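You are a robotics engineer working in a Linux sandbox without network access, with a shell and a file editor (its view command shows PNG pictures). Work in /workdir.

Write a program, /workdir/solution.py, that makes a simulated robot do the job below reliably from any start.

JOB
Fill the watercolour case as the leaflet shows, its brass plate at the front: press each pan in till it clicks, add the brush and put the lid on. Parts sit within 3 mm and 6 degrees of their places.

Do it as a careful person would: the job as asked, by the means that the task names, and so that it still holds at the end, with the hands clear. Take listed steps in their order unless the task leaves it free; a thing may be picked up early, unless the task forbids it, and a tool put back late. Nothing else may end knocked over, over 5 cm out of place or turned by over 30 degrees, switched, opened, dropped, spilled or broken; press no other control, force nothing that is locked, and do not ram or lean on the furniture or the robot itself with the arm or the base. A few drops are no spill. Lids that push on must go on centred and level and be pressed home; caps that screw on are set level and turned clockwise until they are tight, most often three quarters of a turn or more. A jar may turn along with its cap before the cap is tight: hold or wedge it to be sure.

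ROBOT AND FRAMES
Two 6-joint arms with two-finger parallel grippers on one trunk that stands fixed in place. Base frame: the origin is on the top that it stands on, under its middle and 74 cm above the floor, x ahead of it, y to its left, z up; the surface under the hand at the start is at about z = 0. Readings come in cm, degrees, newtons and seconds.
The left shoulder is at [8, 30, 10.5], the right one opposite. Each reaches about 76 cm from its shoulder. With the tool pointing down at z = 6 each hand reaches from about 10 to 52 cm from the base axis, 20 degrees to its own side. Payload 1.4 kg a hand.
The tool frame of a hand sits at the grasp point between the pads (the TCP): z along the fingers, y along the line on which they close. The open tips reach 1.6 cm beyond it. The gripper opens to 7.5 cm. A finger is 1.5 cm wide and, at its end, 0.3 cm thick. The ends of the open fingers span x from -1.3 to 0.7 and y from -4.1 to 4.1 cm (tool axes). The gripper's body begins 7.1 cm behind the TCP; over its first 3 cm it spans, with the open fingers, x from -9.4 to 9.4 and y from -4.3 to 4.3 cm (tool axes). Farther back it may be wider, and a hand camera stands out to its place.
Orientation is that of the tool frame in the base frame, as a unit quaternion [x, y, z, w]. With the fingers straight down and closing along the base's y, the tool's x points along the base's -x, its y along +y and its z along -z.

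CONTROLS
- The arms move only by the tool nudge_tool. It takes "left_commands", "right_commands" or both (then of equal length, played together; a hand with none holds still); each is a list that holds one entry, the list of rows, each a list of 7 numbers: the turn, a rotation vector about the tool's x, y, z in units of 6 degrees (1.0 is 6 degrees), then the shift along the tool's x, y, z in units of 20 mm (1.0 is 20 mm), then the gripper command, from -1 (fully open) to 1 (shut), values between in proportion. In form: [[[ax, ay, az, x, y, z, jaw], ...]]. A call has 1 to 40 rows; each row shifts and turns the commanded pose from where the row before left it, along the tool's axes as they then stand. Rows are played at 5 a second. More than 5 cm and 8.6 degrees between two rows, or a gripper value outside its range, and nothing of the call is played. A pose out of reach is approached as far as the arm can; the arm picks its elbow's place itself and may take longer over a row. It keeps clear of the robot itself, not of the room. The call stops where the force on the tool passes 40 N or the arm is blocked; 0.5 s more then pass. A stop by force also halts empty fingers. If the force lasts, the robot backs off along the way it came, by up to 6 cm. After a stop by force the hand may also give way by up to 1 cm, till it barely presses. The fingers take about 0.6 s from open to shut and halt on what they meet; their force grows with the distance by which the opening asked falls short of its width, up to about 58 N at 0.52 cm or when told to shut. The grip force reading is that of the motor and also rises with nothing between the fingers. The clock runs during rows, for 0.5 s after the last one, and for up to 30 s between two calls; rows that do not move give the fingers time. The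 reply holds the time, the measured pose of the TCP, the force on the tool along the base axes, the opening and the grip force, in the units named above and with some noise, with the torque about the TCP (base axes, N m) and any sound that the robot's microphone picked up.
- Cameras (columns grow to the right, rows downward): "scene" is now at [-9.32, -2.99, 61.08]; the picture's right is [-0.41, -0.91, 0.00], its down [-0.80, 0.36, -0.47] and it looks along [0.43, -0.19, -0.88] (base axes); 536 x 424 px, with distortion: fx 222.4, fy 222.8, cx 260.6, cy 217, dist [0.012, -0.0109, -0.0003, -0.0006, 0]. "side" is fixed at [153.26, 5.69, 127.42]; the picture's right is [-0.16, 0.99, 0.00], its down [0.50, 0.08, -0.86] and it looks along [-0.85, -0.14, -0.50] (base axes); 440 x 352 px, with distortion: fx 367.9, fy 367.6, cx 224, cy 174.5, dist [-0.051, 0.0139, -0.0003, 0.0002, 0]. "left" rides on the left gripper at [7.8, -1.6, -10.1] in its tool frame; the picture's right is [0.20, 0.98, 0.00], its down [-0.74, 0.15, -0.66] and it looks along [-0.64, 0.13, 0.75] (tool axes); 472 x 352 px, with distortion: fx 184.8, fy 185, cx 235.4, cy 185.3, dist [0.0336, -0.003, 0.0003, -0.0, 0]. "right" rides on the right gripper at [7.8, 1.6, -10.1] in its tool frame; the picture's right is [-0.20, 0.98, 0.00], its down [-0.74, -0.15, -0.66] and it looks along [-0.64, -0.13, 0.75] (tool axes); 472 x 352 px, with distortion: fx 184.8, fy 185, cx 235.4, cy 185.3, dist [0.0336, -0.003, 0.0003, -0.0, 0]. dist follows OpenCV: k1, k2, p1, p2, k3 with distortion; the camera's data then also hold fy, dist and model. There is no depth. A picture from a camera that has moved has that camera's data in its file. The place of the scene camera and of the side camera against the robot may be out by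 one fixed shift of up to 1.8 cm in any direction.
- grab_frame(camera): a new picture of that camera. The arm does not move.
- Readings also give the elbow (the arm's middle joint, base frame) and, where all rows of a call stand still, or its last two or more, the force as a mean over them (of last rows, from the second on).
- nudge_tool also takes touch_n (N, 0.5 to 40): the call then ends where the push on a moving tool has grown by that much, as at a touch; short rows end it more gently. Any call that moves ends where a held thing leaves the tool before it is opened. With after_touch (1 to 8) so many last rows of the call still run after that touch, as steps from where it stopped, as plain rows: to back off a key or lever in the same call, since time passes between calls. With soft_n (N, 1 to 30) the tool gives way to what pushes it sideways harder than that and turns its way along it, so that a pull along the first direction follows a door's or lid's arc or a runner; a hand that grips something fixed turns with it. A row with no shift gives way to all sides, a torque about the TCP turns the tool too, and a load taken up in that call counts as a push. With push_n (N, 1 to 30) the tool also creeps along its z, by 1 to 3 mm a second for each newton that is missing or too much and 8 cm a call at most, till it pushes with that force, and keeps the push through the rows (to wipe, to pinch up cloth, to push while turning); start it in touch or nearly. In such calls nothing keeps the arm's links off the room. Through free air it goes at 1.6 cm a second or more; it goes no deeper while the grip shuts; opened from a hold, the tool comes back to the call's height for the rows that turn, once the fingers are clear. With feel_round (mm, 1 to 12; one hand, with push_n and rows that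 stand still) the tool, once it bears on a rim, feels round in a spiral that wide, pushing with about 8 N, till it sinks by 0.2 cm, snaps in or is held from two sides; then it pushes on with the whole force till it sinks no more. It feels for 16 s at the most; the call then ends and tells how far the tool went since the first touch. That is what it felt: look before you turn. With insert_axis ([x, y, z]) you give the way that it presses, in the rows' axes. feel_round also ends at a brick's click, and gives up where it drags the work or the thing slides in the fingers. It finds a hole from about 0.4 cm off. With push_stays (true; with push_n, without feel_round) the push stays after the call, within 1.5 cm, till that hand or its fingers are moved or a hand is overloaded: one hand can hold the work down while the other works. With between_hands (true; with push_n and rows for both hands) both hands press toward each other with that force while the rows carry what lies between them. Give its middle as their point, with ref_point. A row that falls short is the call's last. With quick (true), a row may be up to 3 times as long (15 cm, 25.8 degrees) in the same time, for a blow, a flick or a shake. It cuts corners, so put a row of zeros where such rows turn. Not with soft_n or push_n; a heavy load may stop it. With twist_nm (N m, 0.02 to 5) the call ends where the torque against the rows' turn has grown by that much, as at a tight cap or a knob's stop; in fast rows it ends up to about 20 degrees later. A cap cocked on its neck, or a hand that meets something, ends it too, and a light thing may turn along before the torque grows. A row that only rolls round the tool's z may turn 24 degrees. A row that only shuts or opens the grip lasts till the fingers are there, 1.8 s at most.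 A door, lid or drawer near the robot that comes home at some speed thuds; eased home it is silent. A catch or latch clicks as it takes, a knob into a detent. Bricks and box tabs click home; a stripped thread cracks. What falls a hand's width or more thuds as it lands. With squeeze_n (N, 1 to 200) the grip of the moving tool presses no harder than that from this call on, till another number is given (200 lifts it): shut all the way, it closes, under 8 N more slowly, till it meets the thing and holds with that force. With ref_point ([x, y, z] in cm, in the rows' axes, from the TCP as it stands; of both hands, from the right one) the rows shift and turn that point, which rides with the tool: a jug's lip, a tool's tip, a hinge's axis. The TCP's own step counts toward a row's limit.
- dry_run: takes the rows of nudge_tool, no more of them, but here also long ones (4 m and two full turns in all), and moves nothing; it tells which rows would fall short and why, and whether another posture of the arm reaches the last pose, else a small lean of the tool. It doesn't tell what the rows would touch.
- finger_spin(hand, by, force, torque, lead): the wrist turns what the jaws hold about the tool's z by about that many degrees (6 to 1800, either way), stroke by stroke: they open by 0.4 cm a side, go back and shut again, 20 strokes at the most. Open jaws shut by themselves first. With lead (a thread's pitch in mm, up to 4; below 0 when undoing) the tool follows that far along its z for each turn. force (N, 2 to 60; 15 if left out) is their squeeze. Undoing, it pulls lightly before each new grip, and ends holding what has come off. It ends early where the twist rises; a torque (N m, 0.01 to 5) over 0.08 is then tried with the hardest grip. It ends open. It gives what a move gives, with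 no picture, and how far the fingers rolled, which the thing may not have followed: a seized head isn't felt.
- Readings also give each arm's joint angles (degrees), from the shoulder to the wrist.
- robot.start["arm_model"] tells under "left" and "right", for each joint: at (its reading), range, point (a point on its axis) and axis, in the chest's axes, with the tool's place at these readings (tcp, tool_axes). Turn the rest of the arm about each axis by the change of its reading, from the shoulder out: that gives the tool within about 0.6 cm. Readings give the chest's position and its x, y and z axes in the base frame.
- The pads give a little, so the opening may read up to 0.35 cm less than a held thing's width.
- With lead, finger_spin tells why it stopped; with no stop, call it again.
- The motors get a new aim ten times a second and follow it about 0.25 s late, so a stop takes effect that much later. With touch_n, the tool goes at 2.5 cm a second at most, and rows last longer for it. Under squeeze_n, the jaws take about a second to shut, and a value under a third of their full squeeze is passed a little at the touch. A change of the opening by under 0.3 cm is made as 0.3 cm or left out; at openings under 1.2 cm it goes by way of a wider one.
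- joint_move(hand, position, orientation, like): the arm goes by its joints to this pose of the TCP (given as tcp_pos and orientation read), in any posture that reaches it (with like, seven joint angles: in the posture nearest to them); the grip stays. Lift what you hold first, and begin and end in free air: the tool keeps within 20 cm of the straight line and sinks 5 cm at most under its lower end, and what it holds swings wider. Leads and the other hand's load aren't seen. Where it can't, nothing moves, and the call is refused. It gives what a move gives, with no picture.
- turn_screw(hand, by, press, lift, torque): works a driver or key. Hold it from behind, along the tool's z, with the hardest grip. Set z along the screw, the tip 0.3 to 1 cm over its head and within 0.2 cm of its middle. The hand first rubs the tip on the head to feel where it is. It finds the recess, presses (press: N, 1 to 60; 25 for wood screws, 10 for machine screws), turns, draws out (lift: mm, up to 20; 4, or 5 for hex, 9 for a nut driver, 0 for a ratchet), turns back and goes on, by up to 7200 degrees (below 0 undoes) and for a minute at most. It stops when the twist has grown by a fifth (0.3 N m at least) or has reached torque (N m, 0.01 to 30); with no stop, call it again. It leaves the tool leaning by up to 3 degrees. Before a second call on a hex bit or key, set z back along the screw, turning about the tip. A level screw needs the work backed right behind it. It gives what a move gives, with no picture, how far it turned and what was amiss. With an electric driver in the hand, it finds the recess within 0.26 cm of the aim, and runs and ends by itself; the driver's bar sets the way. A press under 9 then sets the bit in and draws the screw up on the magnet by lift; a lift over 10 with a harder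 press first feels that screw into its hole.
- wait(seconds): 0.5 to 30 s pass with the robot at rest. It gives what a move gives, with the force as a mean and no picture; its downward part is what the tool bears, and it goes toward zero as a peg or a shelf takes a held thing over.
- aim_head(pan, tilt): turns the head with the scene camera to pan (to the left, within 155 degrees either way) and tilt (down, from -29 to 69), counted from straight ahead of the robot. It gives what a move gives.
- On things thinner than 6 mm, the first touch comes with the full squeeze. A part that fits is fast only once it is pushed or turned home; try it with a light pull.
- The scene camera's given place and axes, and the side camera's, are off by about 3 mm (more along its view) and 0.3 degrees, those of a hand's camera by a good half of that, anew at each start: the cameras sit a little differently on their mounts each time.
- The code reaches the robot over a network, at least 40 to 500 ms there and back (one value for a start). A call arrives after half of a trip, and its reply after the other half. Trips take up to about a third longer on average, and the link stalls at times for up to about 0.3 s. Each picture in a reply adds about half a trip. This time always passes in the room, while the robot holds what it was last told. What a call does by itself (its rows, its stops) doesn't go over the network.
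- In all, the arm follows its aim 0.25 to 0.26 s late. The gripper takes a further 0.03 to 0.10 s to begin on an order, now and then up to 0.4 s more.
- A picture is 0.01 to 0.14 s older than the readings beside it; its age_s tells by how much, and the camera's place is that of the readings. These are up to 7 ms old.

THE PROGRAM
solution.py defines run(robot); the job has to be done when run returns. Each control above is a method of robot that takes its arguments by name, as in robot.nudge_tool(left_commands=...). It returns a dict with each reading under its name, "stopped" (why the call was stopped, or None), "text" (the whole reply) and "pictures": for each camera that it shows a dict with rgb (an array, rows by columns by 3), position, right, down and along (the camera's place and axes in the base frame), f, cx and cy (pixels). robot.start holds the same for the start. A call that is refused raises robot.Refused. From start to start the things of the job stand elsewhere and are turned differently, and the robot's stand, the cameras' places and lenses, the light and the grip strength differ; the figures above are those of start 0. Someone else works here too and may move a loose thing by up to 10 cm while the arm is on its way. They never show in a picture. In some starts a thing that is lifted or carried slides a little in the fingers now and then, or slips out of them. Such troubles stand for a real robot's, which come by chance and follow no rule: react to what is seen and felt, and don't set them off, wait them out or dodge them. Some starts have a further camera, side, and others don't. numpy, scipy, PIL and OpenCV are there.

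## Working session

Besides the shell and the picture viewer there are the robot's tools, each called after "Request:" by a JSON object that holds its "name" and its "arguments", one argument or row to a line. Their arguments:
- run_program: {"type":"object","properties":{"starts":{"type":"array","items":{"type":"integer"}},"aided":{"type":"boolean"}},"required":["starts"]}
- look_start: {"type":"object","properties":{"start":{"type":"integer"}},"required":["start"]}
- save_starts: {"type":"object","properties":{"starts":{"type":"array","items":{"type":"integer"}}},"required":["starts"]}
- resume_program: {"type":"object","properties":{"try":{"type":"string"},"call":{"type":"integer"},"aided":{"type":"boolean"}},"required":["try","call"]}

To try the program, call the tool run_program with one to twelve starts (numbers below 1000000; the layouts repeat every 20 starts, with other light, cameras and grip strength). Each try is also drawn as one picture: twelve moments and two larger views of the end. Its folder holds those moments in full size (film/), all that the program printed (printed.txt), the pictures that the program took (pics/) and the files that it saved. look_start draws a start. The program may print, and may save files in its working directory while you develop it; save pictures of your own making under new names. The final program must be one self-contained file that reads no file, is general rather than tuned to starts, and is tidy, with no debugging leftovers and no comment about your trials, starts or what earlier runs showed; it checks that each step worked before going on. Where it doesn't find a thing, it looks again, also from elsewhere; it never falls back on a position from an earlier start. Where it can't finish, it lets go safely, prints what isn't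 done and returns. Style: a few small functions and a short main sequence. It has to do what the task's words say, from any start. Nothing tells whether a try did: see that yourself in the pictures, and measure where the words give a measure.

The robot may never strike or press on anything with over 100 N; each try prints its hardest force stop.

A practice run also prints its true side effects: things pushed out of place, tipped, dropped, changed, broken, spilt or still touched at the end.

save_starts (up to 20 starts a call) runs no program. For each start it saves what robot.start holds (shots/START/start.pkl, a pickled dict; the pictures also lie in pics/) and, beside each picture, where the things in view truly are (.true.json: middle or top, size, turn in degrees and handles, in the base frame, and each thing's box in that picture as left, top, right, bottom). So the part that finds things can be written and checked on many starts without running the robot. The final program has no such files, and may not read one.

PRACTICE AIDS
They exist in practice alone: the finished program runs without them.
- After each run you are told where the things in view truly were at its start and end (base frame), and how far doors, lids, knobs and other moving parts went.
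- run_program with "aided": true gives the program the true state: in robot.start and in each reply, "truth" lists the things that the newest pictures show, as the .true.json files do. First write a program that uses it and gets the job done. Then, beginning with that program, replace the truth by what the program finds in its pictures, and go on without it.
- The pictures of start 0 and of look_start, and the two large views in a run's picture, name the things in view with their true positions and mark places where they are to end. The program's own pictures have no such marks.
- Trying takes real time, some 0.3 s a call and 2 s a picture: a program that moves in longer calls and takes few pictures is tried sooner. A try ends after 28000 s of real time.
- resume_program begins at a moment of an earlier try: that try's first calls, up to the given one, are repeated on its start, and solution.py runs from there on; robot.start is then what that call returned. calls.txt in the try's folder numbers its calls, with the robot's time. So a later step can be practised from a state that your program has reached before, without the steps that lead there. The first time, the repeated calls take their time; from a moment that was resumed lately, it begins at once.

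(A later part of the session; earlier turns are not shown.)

```bash
cd /workdir; cat src/d_job.py; cat dev/hook.py dev/mk.sh
```

```text
# ---------------------------------------------------------------- keeping track of the things

WORKPLACE = np.array([28.0, -15.0])   # the middle of the area in which the search begins
LEANS = (-6, -13, -20)


def clearance(where, half, points):
    """How far the nearest of the points is from a level rectangle with these half sides."""
    own = abs(apply(inv(level(where)), points)[:, :2]) - half
    return (norm(np.maximum(own, 0), axis=1) + np.minimum(own.max(1), 0)).min()


def facing(thing, like):
    """Of the two poses of a thing that looks the same turned round, the one nearer to like."""
    return thing if thing[:3, 0] @ like[:3, 0] > 0 else thing @ turn("Z", 180)


class Bench:
    """The two arms and the last known poses of the things."""

    def __init__(self, robot):
        self.robot, self.left, self.right = robot, Arm(robot, "left"), Arm(robot, "right")
        self.right.home = self.right.eased(grip(26, -52, 9, -20))
        self.head_error = np.zeros(3)
        self.case = self.lid = self.brush = None
        self.pans = {}     # the loose ones
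        self.cells = []    # where pans lay at first, on their board
        self.seated = []

    def overview(self):
        """Takes the arms aside and gives the head camera's picture."""
        self.left.rest()
        self.right.rest()
        picture = Picture(self.robot.grab_frame(camera="scene")["pictures"]["scene"])
        picture.place[:3, 3] -= self.head_error
        picture.hide(self.left.solids() + self.right.solids(), 0)
        return picture

    def views(self, near):
        """Pictures from the right hand, from several spots round a place."""
        for x, y, roll in ((0, 0, 0), (0, 0, 70), (0, 0, -70), (-9, 0, 0), (9, 0, 0), (0, 10, 0), (0, -10, 0)):
            spot = near + [x, y] - self.right.base[:2]
            bearing, radius = np.clip(np.degrees(np.arctan2(spot[1], spot[0])), -65, 60), np.clip(norm(spot), 21, 40)
            self.right.travel(pose(self.right.base * [1, 1, 0]) @ turn("Z", bearing) @ grip(radius, 0, 10, -roll))
            yield self.right.look()

    def seek(self, name, find, near, pictures=()):
        for picture in itertools.chain(pictures, self.views(near)):
            found = find(picture, near, 24)
            if found is not None:
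                return found
        raise Trouble(f"the {name} was not found")

    def survey(self):
        """Finds the case and the loose pans anew."""
        picture = self.overview()
        near = WORKPLACE if self.case is None else self.case[:2, 3]
        case = self.seek("case", lambda *view: find_case(*view, self.seated), near, [picture])
        self.case = flat(*case[:2, 3], 0, yaw_of(case))
        picture.hide(placed(case, case_model()), 1)
        if self.lid is not None:
            picture.hide(placed(self.lid, [block(both(13), both(9), (0, 1), DARK)]), 1)
        near = np.mean([cell[:2, 3] for cell in self.cells], 0) if self.cells else case[:2, 3] + [0, 28]
        found = {colour: find_pan(picture, near, 27, colour) for colour in PAINTS if colour not in self.seated}
        self.pans = {colour: pan for colour, pan in found.items() if pan is not None}
        return case

    def sight_case(self, picture=None, off=1.0):
        """Fits the case in the right hand's picture, which also trues the arm."""
        picture = picture or self.right.look()
        case, share = fit(picture, self.case, case_model(self.seated), (2, 2, 2, 1, 1, 1), off)
        if share < .5:
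            raise Trouble("the case is not where it was")
        self.case = self.right.learn(case, 0, (.3, .3, .1))

    def sight_held(self, solids, play, around=()):
        """Fits what the right hand holds, and gives the picture."""
        arm = self.right
        picture = arm.look()
        thing, share = fit(picture, arm.tool() @ arm.held, solids, play, .5, around)
        if share > .35:
            arm.held = inv(arm.tool()) @ thing
        picture.hide(placed(arm.tool() @ arm.held, solids), 2)
        return picture

    def room(self, points, colour):
        """How far these points are from the other loose pans."""
        return min([3] + [clearance(pan, (PAN_WIDTH / 2, PAN_LENGTH / 2), points)
                          for other, pan in self.pans.items() if other != colour])


def get_bearings(bench):
    """Trues the arms and the head camera against the case, and finds the lid, the brush and the pans."""
    for arm in (bench.left, bench.right):
        arm.calibrate(bench.robot.start["pictures"][arm.hand])
    before, right = bench.survey(), bench.right
    bench.case = right.learn(bench.seek("case", lambda *view: find_case(*view, []), before[:2, 3]), 0, (.3, .3, .1))
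    right.travel(grip(*bench.case[:2, 3], 7, 80))
    bench.sight_case(off=1.5)
    by_hand = bench.case
    bench.lid = bench.seek("lid", find_lid, by_hand[:2, 3] - [0, 27], [bench.overview()])
    bench.brush = bench.seek("brush", find_brush, bench.lid[:2, 3] - [0, 10])
    after = bench.survey()
    if apart(before, after) > .6:
        raise Trouble("the case was moved")
    bench.head_error += after[:3, 3] - by_hand[:3, 3]
    bench.survey()
    bench.cells = list(bench.pans.values())


# ---------------------------------------------------------------- the case

def brush_grip(bench, case, margin):
    """A grip that reaches both the brush and its place in the case, or None."""
    for lean, x, yaw in itertools.product((0, 10, -10, 20), (0, 1.5), (0, 180)):
        hold = grip(x, 0, -.65, yaw, lean)
        if bench.right.reaches(bench.brush @ hold) and all(bench.right.reaches(case @ shift(z=z) @ hold, margin) for z in (CRADLE, 6)):
            return hold
    return None


def workable(bench, case, margin):
    """Whether the brass plate is at the front and the right hand reaches all places in the case."""
    hold = grip(z=1, yaw=180, lean=LEANS[1])
    return (abs(wrap(yaw_of(case) + 90)) < 30 and brush_grip(bench, case, margin) is not None
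            and all(bench.right.reaches(case @ pocket(colour) @ hold, margin) for colour in PAINTS if colour not in bench.seated))


def better_place(bench):
    """A workable pose for the case, near the present one and clear of the boards."""
    x, y = bench.case[:2, 3]
    pans = [pan[:3, 3] for pan in bench.cells + list(bench.pans.values())]
    rim = edge_points(placed(bench.lid, [block(both(12.5), both(8.8), (0, .1), DARK)]), 1)[0]

    def cost(case):
        room = min(clearance(case, (12.5, 8.8), pans) - 3.5, clearance(case, (12.5, 8.8), rim) - 1.5)
        return apart(case, bench.case) + abs(yaw_of(case) + 90) / 10 + 10 * max(2 - room, 0)

    places = [flat(a, b, 0, yaw) for a in np.arange(24, max(x, 30) + 1) for b in y + np.arange(-12, 13) for yaw in (-90, -80, -70)]
    for case in sorted(places, key=cost):
        if workable(bench, case, 2):
            return case
    raise Trouble("there is no room for the case")


def shift_case(bench, goal):
    """Takes the case by a wall and carries it to the goal, or as far toward it as the wrist turns."""
    arm, start = bench.right, level(bench.case)
    way, angle = goal[:3, 3] - start[:3, 3], wrap(yaw_of(goal) - yaw_of(start))
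    walls = [(0, -8.4, 0), (0, 8.4, 0), (12.1, 0, 90), (-12.1, 0, 90)]
    for part, (x, y, yaw), flip in itertools.product((1, .6, .3), walls, (0, 180)):
        hold = grip(x, y, PLATE + .4, yaw + flip)
        stations = [pose(way * t) @ start @ turn("Z", angle * t) for t in np.linspace(0, part, 7)]
        if all(arm.reaches(shift(z=2) @ station @ hold, 1.5) for station in stations):
            break
    else:
        raise Trouble("no wall of the case is within reach")
    arm.gap = 3
    for height in (4, 2.3):
        arm.travel(shift(z=height) @ bench.case @ hold) if height > 3 else arm.move(shift(z=height) @ bench.case @ hold)
        bench.sight_case()
    arm.settle(bench.case @ hold, .25)
    arm.take(bench.case, (.3, 1.3), 200)
    arm.move(*[shift(z=2.5) @ station @ hold for station in stations], step=1, free=False)
    arm.move(stations[-1] @ hold, step=.7, free=False)
    arm.release(3)
    bench.case = stations[-1]


def ready_case(bench):
    """Looks at everything anew, and sets the case so that it can be worked on."""
    bench.survey()
    for _ in range(4):
        if workable(bench, bench.case, .7):
            return
        shift_case(bench, better_place(bench))
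        bench.survey()
    raise Trouble("the case could not be set straight")


# ---------------------------------------------------------------- the pans

def pan_gap(hold):
    """The opening with which to come down on a pan."""
    return 1.4 + (PAN_LENGTH if abs(hold[1, 1]) > .7 else PAN_WIDTH)


def finger_room(bench, colour, pan, hold):
    tips = [(x, side * (pan_gap(hold) / 2 + .2), TIP) for x in (-.8, 0, .7) for side in (-1, 1)]
    return bench.room(apply(pan @ hold, tips), colour)


def pan_grips(bench, arm, colour, pan, yaws):
    """The grips that reach a pan and leave room for the fingers; yaws 0 and 180 take it by its ends."""
    other = bench.left if arm is bench.right else bench.right
    holds = [grip(z=1, yaw=yaw, lean=lean) for lean in LEANS for yaw in yaws]
    holds = [hold for hold in holds if arm.reaches(pan @ hold, 1.5) and apart(pan, other.home) > (18 if arm is bench.right else 0)]
    return [hold for hold in holds if finger_room(bench, colour, pan, hold) > .35]


def take_pan(bench, arm, colour, hold):
    """Picks a pan up, and gives the pose that it had."""
    pan, solids = bench.pans[colour], pan_model(colour)
    on_board = any(apart(pan, cell) < 2 for cell in bench.cells)
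    arm.gap = pan_gap(hold)
    arm.travel(shift(z=3.8) @ level(pan) @ hold)
    seen = find_pan(arm.look(), pan[:2, 3], 4, colour)
    if seen is None:
        raise Trouble(f"the {colour} pan is not where it was")
    pan = facing(seen, pan)
    for height in (2.2, 1.3):
        pan = arm.learn(pan, BOARD, (2, 2, .2)) if on_board else pan
        arm.move(shift(z=height) @ level(pan) @ hold)
        pan, share = fit(arm.look(), pan, solids, (3, 3, 4, .6, .6, .4))
        if share < .35:
            raise Trouble(f"the {colour} pan is not where it was")
    arm.settle(shift(z=1.3) @ level(pan) @ hold, .15)
    arm.settle(level(pan) @ hold, .15)
    arm.take(pan, (pan_gap(hold) - 1.8, pan_gap(hold) - 1.2), 50)
    return pan


def put_pan_down(bench, arm, colour, error=np.zeros(3)):
    """Sets the held pan on a free part of the board, from where the right hand can take it."""
    spots = [flat(*cell[:2, 3], BOARD, yaw) for cell in bench.cells for yaw in (90, -90)]
    outline = [(x, y, 0) for x in both(PAN_WIDTH / 2) for y in both(PAN_LENGTH / 2)] + [(0, 0, 0)]
    spots = [spot for spot in spots if bench.room(apply(spot, outline), colour) > 1 and arm.reaches(spot @ inv(arm.held), 1)
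             and clearance(bench.case, (12.5, 8.8), [spot[:3, 3]]) > 4 and pan_grips(bench, bench.right, colour, spot, (0, 180))]
    if not spots:
        raise Trouble(f"there is no free place for the {colour} pan")
    spot = min(spots, key=lambda spot: apart(spot, bench.case) / 3 - bench.room(apply(spot, outline), colour))
    target = pose(error) @ spot @ inv(arm.held)
    arm.travel(shift(z=2.3) @ target)
    arm.move(shift(z=-.15) @ target, step=.6, free=False)
    arm.release(arm.width + 1.3)


def bring_pan_near(bench, colour):
    """Moves a pan that the right hand cannot take by its ends to where it can."""
    pan = bench.pans[colour]
    options = [(arm, hold) for arm in (bench.left, bench.right) for hold in pan_grips(bench, arm, colour, pan, (90, 270, 0, 180))]
    if not options:
        raise Trouble(f"the {colour} pan is out of reach")
    arm, hold = min(options, key=lambda o: abs(o[0].joints(pan @ o[1])[5]) / 60 + tilt_of(o[1] @ turn("X", 180)) / 20
                    - min(finger_room(bench, colour, pan, o[1]), 1))
    error = (take_pan(bench, arm, colour, hold) - pan)[:3, 3] * [1, 1, 0]
    put_pan_down(bench, arm, colour, error * (norm(error) < 2.5))


def press_pan_in(bench, colour, side):
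    """Dips a corner of the held pan into its pocket, draws it against the rim, levels it and presses till it clicks."""
    arm, seat = bench.right, pocket(colour)
    way = np.array([-np.sign(seat[0, 3]), side])
    corner = shift(*way * [PAN_WIDTH / 2, PAN_LENGTH / 2])

    def at(x, y, z, pitch=8, roll=5):
        tilt = corner @ turn("XY", way[::-1] * [-roll, pitch]) @ inv(corner)
        return bench.case @ seat @ shift(*way * [x, y], z) @ tilt @ inv(arm.held)

    for height in (3.8, 1.5):
        (arm.travel if height > 3 else arm.move)(at(-.3, -.3, height))
        around = placed(bench.case, case_model(bench.seated))
        bench.sight_case(bench.sight_held(pan_model(colour), (1, 3, 1, .3, .1, .3), around))
    for height in (1.1, .8):
        arm.move(at(-.3, -.3, height))
    arm.clicked = False
    for station in ((-.3, -.3, -.1), (.6, .6, -.35), (.6, .5, -.4, 8, 0), (.5, .1, -.6, 0, 0)):
        arm.move(at(*station), step=.5, free=False)
    for depth in (2, 3.2, 4.4):
        if arm.clicked or (inv(bench.case @ seat) @ arm.tool() @ arm.held)[2, 3] > .3 and depth > 2:
            break
        arm.move(at(0, 0, -depth, 0, 0), step=1, free=False)
    arm.move(at(0, 0, -.1, 0, 0), step=1.5, free=False)
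    return arm.clicked


def add_pan(bench, colour):
    arm = bench.right
    for _ in range(3):
        ready_case(bench)
        if colour not in bench.pans:
            bench.pans[colour] = bench.seek(f"{colour} pan", lambda *view: find_pan(*view, colour), bench.case[:2, 3])
        holds = pan_grips(bench, arm, colour, bench.pans[colour], (0, 180))
        if holds:
            break
        bring_pan_near(bench, colour)
    else:
        raise Trouble(f"the {colour} pan could not be brought within reach")
    take_pan(bench, arm, colour, holds[0])
    arm.held = facing(arm.held, inv(grip(yaw=180)))
    if not any(press_pan_in(bench, colour, side) for side in (1, -1, 1, -1)):
        raise Trouble(f"the {colour} pan did not click")
    arm.release(5.4)
    bench.seated.append(colour)


# ---------------------------------------------------------------- the brush and the lid

def take_brush(bench):
    arm, solids = bench.right, brush_model()
    arm.gap = 3.5
    bench.brush = bench.seek("brush", find_brush, bench.brush[:2, 3])
    ready_case(bench)
    hold = brush_grip(bench, bench.case, 0)
    brush = bench.brush
    for height in (4.5, 2.5, 1.5):
        (arm.travel if height > 3 else arm.move)(shift(z=height) @ level(brush) @ hold)
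        brush, share = fit(arm.look(), brush, solids, (.1, 2, 2, 1, .6, .6), 1)
        if share < .45:
            raise Trouble("the brush is not where it was")
    arm.settle(level(brush) @ hold)
    arm.take(brush, (.6, 1.3), 25)


def add_brush(bench):
    arm, solids = bench.right, brush_model()
    take_brush(bench)
    for height in (3.2, 1.2):
        (arm.travel if height > 3 else arm.move)(bench.case @ shift(z=CRADLE + height) @ inv(arm.held))
        around = placed(bench.case, case_model(bench.seated))
        bench.sight_case(bench.sight_held(solids, (.1, 2, 1, .4, .1, .15), around))
    arm.settle(bench.case @ shift(z=CRADLE + .8) @ inv(arm.held), .08)
    arm.move(bench.case @ shift(z=CRADLE - .15) @ inv(arm.held), step=.3, free=False)
    arm.release(1.9)
    arm.travel(bench.case @ grip(0, -2, 6.5, 90))
    picture = arm.look()
    bench.sight_case(picture)


def add_lid(bench):
    arm, solids = bench.right, lid_model()
    bench.survey()
    arm.gap = 5
    lid = bench.lid = bench.seek("lid", find_lid, bench.lid[:2, 3])
    options = [(grip(z=1.3, yaw=yaw), shift(z=WALL - LIP) @ turn("Z", flip)) for yaw in range(0, 360, 15) for flip in (0, 180)]
    hold, seat = min(options, key=lambda o: max(abs(arm.joints(lid @ o[0])[5]), abs(arm.joints(bench.case @ o[1] @ o[0])[5])))
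    for height in (4.5, 2.7):
        (arm.travel if height > 3 else arm.move)(shift(z=height) @ level(lid) @ hold)
        lid, share = fit(arm.look(), lid, solids, (2, 2, 2, 1, 1, 1), 1)
        if share < .45:
            raise Trouble("the lid is not where it was")
        lid = arm.learn(lid, BOARD, (.4, .4, .15))
    arm.settle(lid @ hold)
    arm.take(lid, (2.2, 3.2), 50)
    arm.move(shift(z=4) @ arm.tool())
    bench.sight_held(solids, (3, 3, 3, .3, .3, .3))
    for height in (3.1, 1.3):
        (arm.travel if height > 3 else arm.move)(bench.case @ shift(z=height) @ seat @ inv(arm.held))
        around = placed(bench.case, case_model(bench.seated))
        bench.sight_case(bench.sight_held(solids, (1, 1, 1, .1, .1, .1), around))
    arm.settle(bench.case @ shift(z=.9) @ seat @ inv(arm.held), .08)
    arm.move(bench.case @ shift(z=-.3) @ seat @ inv(arm.held), step=.3, free=False)
    arm.move(bench.case @ shift(z=-2) @ seat @ inv(arm.held), step=.5, free=False)
    arm.move(bench.case @ seat @ inv(arm.held), step=1, free=False)
    arm.release(5)
    arm.travel(shift(z=4) @ arm.tool())
    arm.look()


# ---------------------------------------------------------------- the job

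def let_go(bench, colour=None):
    """After a mishap: sets a held pan down, and opens the hands."""
    for arm in (bench.left, bench.right):
        if arm.held is not None and colour and arm.width > 2:
            put_pan_down(bench, arm, colour)
        if arm.gap == 0:
            arm.release(min(arm.width + 1.5, FULL_GAP))


def attempt(step, bench, *colour):
    """Does a step, and begins it afresh after a mishap."""
    for left in range(5, -1, -1):
        try:
            return step(bench, *colour)
        except Trouble as trouble:
            print(f"{step.__name__}{colour}: {trouble}")
            if not left:
                raise
            let_go(bench, *colour)


def run(robot):
    bench, colours = Bench(robot), list(PAINTS)
    try:
        attempt(get_bearings, bench)
        for first in range(0, len(colours), 3):   # the leaflet adds three pans in each of its steps
            for colour in sorted(colours[first:first + 3], key=lambda c: apart(bench.pans.get(c, bench.case), pose(bench.right.base))):
                attempt(add_pan, bench, colour)
        attempt(add_brush, bench)
        attempt(add_lid, bench)
        print("Done: the pans are clicked in, the brush is in and the lid is on.")
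    except Trouble as trouble:
        print(f"Not done: {trouble}.")
    bench.right.rest()

# ======== dev hooks
import sys,pickle,os,time,traceback
np.set_printoptions(precision=2,suppress=True,linewidth=200,legacy='1.25')
def xyzy(T): return 'None' if T is None else '[%.2f %.2f %.2f | %.1f t%.1f]'%(*T[:3,3],yaw_of(T),tilt_of(T))
class Spy:
    def __init__(s,r): s.r=r;s.start=r.start;s.truth={t['name']:t for t in r.start.get('truth',[])};s.Refused=r.Refused;s.n=0;s.t=0;s.f=open('trace.txt','w',buffering=1)
    def __getattr__(s,k):
        def f(**a):
            r=getattr(s.r,k)(**a);s.n+=1;s.last=r;s.t=r.get('time_s',s.t)
            for t in r.get('truth',[]) or []: s.truth[t['name']]=t
            if k=='nudge_tool':
                h='left' if 'left_commands' in a else 'right';rows=a[h+'_commands'][0]
                ex=[l for l in r['text'].split('\n') if not l.startswith(('left_','right_','chest','head','time_s','stops so far','right joints','left joints','hardest'))]
                s.f.write(f"{s.n} t{r['time_s']} {h} n{len(rows)} { {k:v for k,v in a.items() if 'commands' not in k} or ''} p{r[h+'_tcp_pos']} F{r[h+'_contact_force']} g{r[h+'_finger_gap']} {ex or ''}\n")
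            return r
        return f
SPY=[None];DEPTH=[0];BENCH=[None]
def say(*a): SPY[0].f.write('  '*DEPTH[0]+'# '+' '.join(map(str,a))+'\n')
def tru(n):
    t=[v for k,v in SPY[0].truth.items() if n in k]
    return (t[0]['centre'],t[0]['yaw'],t[0]['tilt']) if t else ''
def wrapfn(name):
    f=globals()[name]
    def g(*a,**k):
        say('>',name,SPY[0].n,*[x if isinstance(x,(str,int)) else xyzy(x) for x in a if isinstance(x,(str,int)) or getattr(x,'shape',0)==(4,4)])
        if name in('add_pan','add_brush','add_lid') and not DEPTH[0]:
            b=a[0];st={k:v for k,v in vars(b).items() if k not in('robot','left','right')}
            for h in('left','right'): st[h]={k:v for k,v in vars(getattr(b,h)).items() if k!='robot'};pass
            pickle.dump(st,open(f'state{SPY[0].n}.pkl','wb'))
        DEPTH[0]+=1
        try: r=f(*a,**k)
        except Trouble as e: say('TROUBLE',name,e);raise
        finally: DEPTH[0]-=1
        if name in('add_pan','press_pan_in','put_pan_down'): say('truth',tru([x for x in a if isinstance(x,str)][0]+' w'),tru('watercolour case'))
        if r is not None or name.startswith('find'): say('<',name,xyzy(r) if r is None or getattr(r,'shape',0)==(4,4) else r)
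        return r
    g.__name__=name;globals()[name]=g
for n in 'get_bearings shift_case better_place take_pan put_pan_down bring_pan_near press_pan_in add_pan take_brush add_brush add_lid let_go take_lid lay_brush lower_lid check_brush check_lid right_pan'.split():
    if n in globals(): wrapfn(n)
_fit=fit;QUIET=[0];PICS=[]
def fit(picture,guess,solids,*a,**k):
    T,q=_fit(picture,guess,solids,*a,**k)
    if not QUIET[0]: say('fit',len(solids),'q%.2f'%q,xyzy(T),'d',untwist(inv(guess)@T))
    return T,q
def quiet(name):
    f=globals()[name]
    def g(*a,**k):
        QUIET[0]+=1
        try: r=f(*a,**k)
        finally: QUIET[0]-=1
        if not(name=='find_pan' and a[0].place[2,3]>40 and r is not None): say(name,a[3] if name=='find_pan' else '',xyzy(r))
        return r
    globals()[name]=g
for n in('find_case','find_lid','find_brush','find_pan'): quiet(n)
_look=Arm.look
def look(self):
    p=_look(self);d=SPY[0].last['pictures'][self.hand]
    os.makedirs('log',exist_ok=True);pickle.dump(dict(data=d,place=p.place,tool=self.tool(),width=self.width,held=self.held,case=BENCH[0].case,seated=list(BENCH[0].seated),truth=dict(SPY[0].truth)),open(f'log/{SPY[0].n}.pkl','wb'))
    say('look',SPY[0].n,self.hand,xyzy(self.tool()),'off',self.offsets);return p
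Arm.look=look
_move=Arm.move;MOVES=[]
def move(self,*t,**k):
    q0=self.joints(self.reading);a0=self.joints(self.aim);sag=self.sag.copy()
    try: _move(self,*t,**k)
    finally:
        MOVES.append((SPY[0].n,self.hand,k.get('free',True),q0,a0,self.joints(t[-1])-self.offsets,self.joints(self.aim),self.joints(self.reading),sag))
        say('miss',(self.tool()-t[-1])[:3,3]) if k.get('step',1)<3 else None
Arm.move=move
_init=Bench.__init__
def init(self,robot): _init(self,robot);BENCH[0]=self
Bench.__init__=init
_run=run
def run(robot):
    SPY[0]=Spy(robot);t0=time.process_time()
    try: (globals().get('experiment') or _run)(SPY[0])
    except Exception: print(traceback.format_exc()[-900:]);say(traceback.format_exc())
    pickle.dump(MOVES,open('moves.pkl','wb'));say('END cpu',round(time.process_time()-t0))
cd /workdir; (cat src/*.py; for f in "$@"; do cat $f; done) > solution.py
```

```bash
cd /workdir; ls runs | tail -20; grep -v 'look \|miss' runs/016_start10/trace.txt | grep -n -A32 'press_pan_in [0-9]* red' | cut -c1-150 | head -120
```

```text
007_start10
008_start10
009_start10
010_start0
010_start10
011_start0
011_start10
011_start4
011_start5
012_start14
012_start4
012_start5
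014_start2
015_start12
015_start4
015_start5
016_start10
016_start12
016_start16
016_start2
240:  # > press_pan_in 187 red 1
241-188 t305.6 right n6  p[25.57, 18.76, 9.09] F[-1.9, -5.1, -1.4] g4.29 
242-189 t309.8 right n17  p[35.3, -18.54, 7.09] F[1.0, 0.2, 1.3] g4.29 
243-    # fit 4 q0.83 [34.99 -18.49 4.80 | -93.7 t8.9] d [-0.07  0.95 -0.01 -0.09  0.03  0.  ]
244-    # fit 27 q0.87 [31.91 -16.23 -0.05 | -94.1 t0.2] d [-0.16  0.16  0.28  0.11  0.12 -0.05]
245-191 t311.8 right n4  p[35.61, -18.67, 5.48] F[-0.3, 0.5, 1.9] g4.29 
246-    # fit 4 q0.79 [35.37 -18.60 3.19 | -93.3 t9.1] d [ 0.06  0.22  0.04 -0.04 -0.   -0.02]
247-    # fit 27 q0.88 [31.94 -16.23 -0.04 | -93.9 t0.1] d [ 0.09 -0.17  0.16 -0.02 -0.03 -0.02]
248-193 t313.6 right n3  p[35.56, -18.53, 4.94] F[1.3, -0.6, -0.4] g4.29 
249-194 t315.0 right n3  p[35.44, -18.7, 4.47] F[-0.9, 0.3, 0.6] g4.29 
250-195 t316.2 right n2  p[35.69, -18.48, 3.97] F[0.5, -0.4, 0.8] g4.29 
251-196 t317.5 right n3  p[35.88, -17.95, 3.72] F[-5.7, -3.4, -1.8] g4.29 
252-197 t318.7 right n2  p[35.71, -17.93, 3.58] F[3.0, 0.6, 1.0] g4.29 
253-198 t319.9 right n2  p[35.7, -18.32, 3.54] F[1.6, 0.5, 3.6] g4.29 
254-199 t321.2 right n3  p[35.67, -18.43, 3.46] F[1.4, -0.2, 16.7] g4.29 
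255-200 t322.8 right n4  p[35.65, -18.45, 3.42] F[-0.6, -1.5, 22.9] g4.29 
256-201 t324.5 right n5  p[35.48, -18.52, 3.0] F[-2.4, -1.8, 30.1] g4.29 
257-202 t325.5 right n1  p[35.67, -18.54, 3.62] F[-0.7, 1.0, -1.0] g4.29 
258-  # truth ([35.5, -18.8, 2.5], -94.0, 1) ([31.8, -16.6, 1.9], -94.0, 0)
259-  # < press_pan_in False
260:  # > press_pan_in 202 red -1
261-203 t327.5 right n6  p[35.68, -18.48, 8.27] F[-1.3, 0.2, -2.3] g4.29 
262-204 t329.2 right n5  p[35.63, -18.57, 7.57] F[0.7, -0.4, 0.1] g4.29 
263-    # fit 4 q0.76 [35.86 -18.65 5.48 | -94.7 t8.4] d [-0.1   1.43  0.01  0.12  0.05  0.16]
264-    # fit 27 q0.89 [32.00 -16.13 0.09 | -93.9 t0.2] d [ 0.22  0.01 -0.02 -0.09  0.05  0.11]
265-206 t331.3 right n4  p[35.57, -18.26, 5.4] F[0.9, 0.2, 0.8] g4.29 
266-    # fit 4 q0.83 [35.74 -18.31 3.09 | -94.7 t10.4] d [ 0.12 -1.04 -0.13 -0.11 -0.06 -0.15]
267-    # fit 27 q0.90 [31.92 -16.10 0.03 | -93.9 t0.1] d [-0.02 -0.04  0.02 -0.04 -0.01 -0.  ]
268-208 t333.1 right n3  p[35.71, -18.56, 4.95] F[2.6, 2.0, 0.4] g4.29 
269-209 t334.5 right n3  p[35.74, -18.59, 4.68] F[0.3, -0.1, 0.1] g4.29 
270-210 t335.8 right n2  p[35.75, -18.51, 4.01] F[-1.7, -0.5, 0.8] g4.29 
271-211 t337.1 right n3  p[35.36, -17.86, 3.74] F[3.9, -1.0, 0.3] g4.29 
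272-212 t338.3 right n2  p[35.55, -17.99, 3.59] F[-4.1, -1.6, -1.0] g4.29 
273-213 t339.4 right n2  p[35.71, -18.32, 3.56] F[4.5, 1.8, 3.5] g4.29 
274-214 t340.6 right n2  p[35.7, -18.45, 3.45] F[0.5, 0.0, 14.3] g4.29 
275-215 t342.2 right n4  p[35.67, -18.33, 3.4] F[-0.3, -1.4, 23.8] g4.29 
276-216 t343.9 right n5  p[35.55, -18.48, 3.08] F[-2.8, -1.7, 29.4] g4.29 
277-217 t344.9 right n1  p[35.61, -18.35, 3.56] F[-4.9, -2.1, -1.6] g4.29 
278-  # truth ([35.5, -18.8, 2.4], -95.0, 2) ([31.8, -16.6, 1.9], -94.0, 0)
279-  # < press_pan_in False
280:  # > press_pan_in 217 red 1
281-218 t346.9 right n6  p[35.69, -18.42, 8.15] F[-1.0, 0.4, -2.2] g4.29 
282-219 t348.6 right n5  p[35.59, -18.51, 7.66] F[-0.5, -0.1, 0.7] g4.29 
283-    # fit 4 q0.81 [35.30 -18.49 5.30 | -93.6 t9.2] d [ 0.13  0.09  0.12 -0.04  0.02 -0.04]
284-    # fit 27 q0.87 [31.82 -16.18 -0.06 | -93.9 t0.3] d [-0.31  0.11  0.03  0.09 -0.07 -0.08]
285-221 t350.6 right n4  p[35.66, -18.59, 5.45] F[-0.2, 0.5, 0.5] g4.29 
286-    # fit 4 q0.78 [35.35 -18.57 3.13 | -93.4 t9.2] d [ 0.05  0.17 -0.    0.01 -0.    0.02]
287-    # fit 27 q0.88 [31.89 -16.24 -0.05 | -94.1 t0.1] d [ 0.08  0.   -0.15  0.06  0.03 -0.02]
288-223 t352.5 right n3  p[35.64, -18.72, 4.97] F[0.3, 0.1, 0.9] g4.29 
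289-224 t353.9 right n3  p[35.41, -18.51, 4.52] F[1.1, 0.2, 1.3] g4.29 
290-225 t355.0 right n2  p[35.58, -18.63, 3.81] F[0.4, 0.9, 0.3] g4.29 
291-226 t356.4 right n3  p[35.83, -18.23, 3.62] F[-4.1, -1.8, -1.2] g4.29 
292-227 t357.5 right n2  p[35.7, -18.06, 3.55] F[2.7, 0.7, 2.6] g4.29 
293-228 t358.7 right n2  p[35.71, -18.36, 3.51] F[4.3, 2.0, 4.2] g4.29 
294-229 t360.1 right n3  p[35.71, -18.46, 3.41] F[2.0, 0.4, 15.1] g4.29 
295-230 t361.6 right n4  p[35.71, -18.5, 3.36] F[-1.2, -0.1, 23.4] g4.29 
296-231 t363.4 right n5  p[35.49, -18.48, 3.0] F[-2.7, -1.6, 28.8] g4.29 
297-232 t364.3 right n1  p[35.57, -18.45, 3.67] F[-3.5, -2.4, -1.2] g4.29 
298-  # truth ([35.5, -18.9, 2.5], -94.0, 2) ([31.8, -16.6, 1.9], -94.0, 0)
299-  # < press_pan_in False
300:  # > press_pan_in 232 red -1
301-233 t366.3 right n6  p[35.49, -18.53, 8.11] F[-0.1, -0.3, -2.4] g4.29 
302-234 t368.1 right n5  p[35.7, -18.66, 7.56] F[-0.3, -1.0, 0.1] g4.29 
303-    # fit 4 q0.79 [35.88 -18.85 5.57 | -94.9 t7.6] d [-0.17  2.15  0.05  0.19  0.08  0.27]
304-    # fit 27 q0.89 [31.94 -16.15 0.10 | -94.0 t0.2] d [ 0.19 -0.04  0.07 -0.1   0.04  0.13]
305-236 t370.1 right n4  p[35.71, -18.33, 5.24] F[0.0, -0.8, 1.5] g4.29 
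306-    # fit 4 q0.82 [35.86 -18.46 2.92 | -95.1 t11.1] d [ 0.21 -1.93 -0.17 -0.15 -0.08 -0.24]
307-    # fit 27 q0.90 [31.89 -16.14 0.02 | -94.0 t0.2] d [ 0.05 -0.08  0.04 -0.03  0.   -0.03]
308-238 t371.9 right n3  p[35.62, -18.38, 4.94] F[2.8, 2.2, 0.4] g4.29 
309-239 t373.3 right n3  p[35.82, -18.56, 4.85] F[1.3, 0.7, -0.5] g4.29 
310-240 t374.7 right n3  p[35.71, -18.44, 3.82] F[0.9, -1.1, 1.1] g4.29 
311-241 t376.0 right n3  p[35.32, -17.83, 3.76] F[3.3, -0.3, 0.4] g4.29 
312-242 t377.3 right n2  p[35.54, -17.96, 3.56] F[-0.5, -0.6, 0.2] g4.29 
313-243 t378.4 right n2  p[35.64, -18.3, 3.56] F[0.1, -0.2, 2.4] g4.29 
314-244 t379.8 right n3  p[35.66, -18.43, 3.44] F[1.4, 0.3, 16.1] g4.29 
315-245 t381.4 right n4  p[35.65, -18.45, 3.38] F[-2.8, -1.4, 22.8] g4.29 
316-246 t383.1 right n5  p[35.49, -18.36, 3.03] F[-4.3, -2.5, 28.6] g4.29 
317-247 t384.1 right n1  p[35.67, -18.48, 3.63] F[-4.5, -0.2, -1.5] g4.29 
318-  # truth ([35.5, -18.8, 2.5], -94.0, 2) ([31.8, -16.6, 1.9], -94.0, 0)
319-  # < press_pan_in False
320-  # TROUBLE add_pan the red pan did not click
321-# > let_go 247 red
322-  # > put_pan_down 247 red
323-248 t386.1 right n6  p[35.61, -18.51, 8.05] F[-0.2, -0.1, -2.7] g4.29 
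324-249 t389.2 right n12  p[34.63, 6.65, 6.13] F[0.7, 0.6, 1.6] g4.29 
325-250 t391.0 right n5  p[34.82, 6.66, 3.27] F[1.8, 1.6, 5.2] g4.29 
326-251 t392.2 right n1  p[34.79, 6.59, 2.91] F[-4.5, -4.3, 0.1] g5.59 
327-  # truth ([34.9, 5.9, 1.9], -90.0, 0) ([31.8, -16.6, 1.9], -94.0, 0)
328-# > add_pan 251 red
329-252 t394.4 right n7  p[34.88, 6.67, 8.05] F[-3.4, -2.7, -1.6] g5.59 
330-253 t400.4 right n26  p[25.98, -52.27, 10.4] F[2.9, -1.8, 0.4] g5.59 
331-  # find_case  [31.79 -16.10 -0.01 | -94.3 t0.6]
332-  # > take_pan 254 red [0.17 -0.00 2.59 | -0.0 t174.0]
--
343:  # > press_pan_in 263 red 1
344-264 t419.1 right n6  p[34.59, 6.89, 8.96] F[-1.6, -2.8, -1.5] g4.29 
345-265 t422.1 right n11  p[35.89, -17.99, 7.29] F[1.9, 0.1, 0.0] g4.29 
346-    # fit 4 q0.79 [35.37 -18.50 5.07 | -93.7 t9.7] d [-0.01  1.57 -0.06  0.04  0.02  0.09]
347-    # fit 27 q0.90 [31.58 -16.48 0.03 | -94.1 t0.3] d [-0.26 -0.12  0.25  0.39 -0.18  0.03]
348-267 t424.1 right n4  p[35.59, -18.28, 5.75] F[2.4, 1.8, -0.7] g4.29 
349-    # fit 4 q0.77 [35.26 -18.78 3.57 | -93.7 t8.7] d [ 0.07  0.33 -0.08  0.03  0.    0.06]
350-    # fit 27 q0.90 [31.64 -16.26 0.02 | -93.9 t0.1] d [ 0.04  0.12  0.28 -0.18 -0.03  0.  ]
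351-269 t425.9 right n3  p[35.34, -18.09, 5.05] F[0.6, -0.2, 0.9] g4.29 
352-270 t427.3 right n3  p[35.3, -18.29, 4.18] F[-0.8, -0.6, 0.8] g4.29 
353-271 t428.5 right n2  p[35.47, -18.03, 3.78] F[2.1, 0.1, 1.5] g4.29 
354-272 t429.9 right n3  p[35.73, -17.69, 3.74] F[-3.5, -4.5, -0.6] g4.29 
355-273 t431.0 right n2  p[35.63, -17.63, 3.61] F[2.4, 0.3, 2.3] g4.29 
356-274 t432.2 right n2  p[35.61, -18.04, 3.55] F[3.4, 2.7, 3.8] g4.29 
357-275 t433.5 right n3  p[35.61, -18.07, 3.29] F[0.8, 2.1, 14.7] g4.29 ['heard: snap']
358-276 t434.5 right n1  p[35.55, -18.11, 3.44] F[-1.2, -1.0, -0.3] g4.29 
359-  # truth ([35.5, -18.8, 2.2], -94.0, 2) ([31.8, -16.6, 1.9], -94.0, 0)
360-  # < press_pan_in True
361-277 t436.1 right n1  p[35.6, -18.1, 3.45] F[-0.3, -0.4, 0.4] g5.4 
362-# truth ([35.5, -18.8, 2.2], -94.0, 0) ([31.8, -16.6, 1.9], -94.0, 0)
363-# > add_pan 277 pink
364-278 t438.0 right n6  p[35.6, -18.1, 8.04] F[0.2, 0.0, -1.7] g5.4 
365-279 t442.6 right n19  p[25.95, -52.18, 10.48] F[-0.9, 1.9, -2.1] g5.4 
366-  # find_case  [31.79 -16.10 -0.01 | -94.4 t0.7]
367-  # > take_pan 280 pink [-0.55 0.00 2.50 | 180.0 t160.0]
368-281 t450.6 right n27  p[42.98, 7.3, 7.28] F[5.8, 5.1, 1.9] g5.78 
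```

```bash
cd /workdir; grep -v 'look \|miss' runs/016_start16/trace.txt | grep -B12 -A3 'fell short' | cut -c1-260 | head -60
```

```text
339 t511.7 right n3  p[19.69, -13.5, 3.49] F[1.4, -2.4, 20.9] g4.29 ['heard: snap']
340 t512.5 right n1  p[19.72, -13.55, 3.6] F[-2.1, -1.7, -0.8] g4.29 
  # truth ([20.1, -12.9, 2.2], -76.0, 0) ([26.1, -21.2, 1.9], -76.0, 0)
  # < press_pan_in True
341 t513.6 right n1  p[19.73, -13.52, 3.6] F[-1.9, -2.1, -0.8] g5.39 
# truth ([20.1, -12.9, 2.2], -76.0, 0) ([26.1, -21.2, 1.9], -76.0, 0)
# > add_pan 341 teal
342 t515.5 right n6  p[19.81, -13.38, 8.05] F[1.3, -0.8, -1.5] g5.39 
343 t520.4 right n21  p[25.92, -51.33, 10.44] F[-2.8, 3.3, -1.9] g5.39 
  # find_case  [25.82 -21.32 0.17 | -75.6 t0.4]
  # > take_pan 344 teal [0.36 -0.00 2.56 | -0.0 t167.0]
345 t528.6 right n34  p[20.06, 17.42, 8.87] F[-2.1, -9.2, -2.9] g5.79 ['right hand out of reach, approached as far as the arm can: row 30 (row 30: the arm would meet the other arm; short by 0.4 cm and 0.0 degrees)']
    # TROUBLE take_pan the right arm fell short
  # TROUBLE add_pan the right arm fell short
# > let_go 345 teal
# > add_pan 345 teal
346 t535.9 right n33  p[25.49, -51.72, 10.55] F[1.7, -2.7, 0.9] g5.79 
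  # find_case  [25.81 -21.32 0.19 | -75.6 t0.4]
  # > take_pan 347 teal [0.36 -0.00 2.56 | -0.0 t167.0]
348 t544.1 right n34  p[19.43, 17.31, 8.15] F[-3.5, -10.2, -3.7] g5.79 ['right hand out of reach, approached as far as the arm can: row 30 (row 30: the arm would meet the other arm; short by 0.6 cm and 1.0 degrees)']
    # TROUBLE take_pan the right arm fell short
  # TROUBLE add_pan the right arm fell short
# > let_go 348 teal
# > add_pan 348 teal
349 t551.5 right n33  p[26.14, -51.42, 10.74] F[1.6, -2.2, 1.4] g5.79 
  # find_case  [25.81 -21.32 0.19 | -75.6 t0.4]
  # > take_pan 350 teal [0.36 -0.00 2.56 | -0.0 t167.0]
351 t559.9 right n34  p[19.55, 17.62, 8.13] F[-1.0, -4.9, -2.2] g5.79 ['right hand out of reach, approached as far as the arm can: row 31 (row 31: the arm would meet the other arm; short by 3.6 cm and 3.0 degrees)']
    # TROUBLE take_pan the right arm fell short
  # TROUBLE add_pan the right arm fell short
# > let_go 351 teal
# > add_pan 351 teal
352 t567.2 right n33  p[25.93, -51.39, 10.42] F[1.5, -1.7, 1.0] g5.79 
  # find_case  [25.80 -21.31 0.21 | -75.6 t0.4]
  # > take_pan 353 teal [0.36 -0.00 2.56 | -0.0 t167.0]
354 t575.6 right n34  p[19.49, 17.61, 8.05] F[-2.6, -5.5, -2.5] g5.79 ['right hand out of reach, approached as far as the arm can: row 31 (row 31: the arm would meet the other arm; short by 3.4 cm and 3.0 degrees)']
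    # TROUBLE take_pan the right arm fell short
  # TROUBLE add_pan the right arm fell short
# > let_go 354 teal
# > add_pan 354 teal
355 t582.9 right n33  p[25.81, -51.55, 10.8] F[2.0, -1.1, -0.1] g5.79 
  # find_case  [25.81 -21.31 0.20 | -75.6 t0.3]
  # > take_pan 356 teal [0.36 -0.00 2.56 | -0.0 t167.0]
357 t591.2 right n34  p[19.51, 17.7, 8.31] F[-2.5, -7.0, -1.6] g5.79 ['right hand out of reach, approached as far as the arm can: row 31 (row 31: the arm would meet the other arm; short by 3.6 cm and 3.0 degrees)']
    # TROUBLE take_pan the right arm fell short
  # TROUBLE add_pan the right arm fell short
# > let_go 357 teal
# > add_pan 357 teal
358 t598.5 right n33  p[25.79, -51.52, 10.13] F[2.2, -1.0, 0.2] g5.79 
  # find_case  [25.83 -21.33 0.15 | -75.6 t0.4]
  # > take_pan 359 teal [0.36 -0.00 2.56 | -0.0 t167.0]
360 t606.8 right n34  p[19.46, 17.66, 8.18] F[-0.9, -6.1, -1.7] g5.79 ['right hand out of reach, approached as far as the arm can: row 31 (row 31: the arm would meet the other arm; short by 3.6 cm and 3.0 degrees)']
    # TROUBLE take_pan the right arm fell short
  # TROUBLE add_pan the right arm fell short
361 t614.1 right n33  p[25.8, -51.72, 10.43] F[2.9, -1.7, 0.7] g5.79 
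# END cpu 38
```

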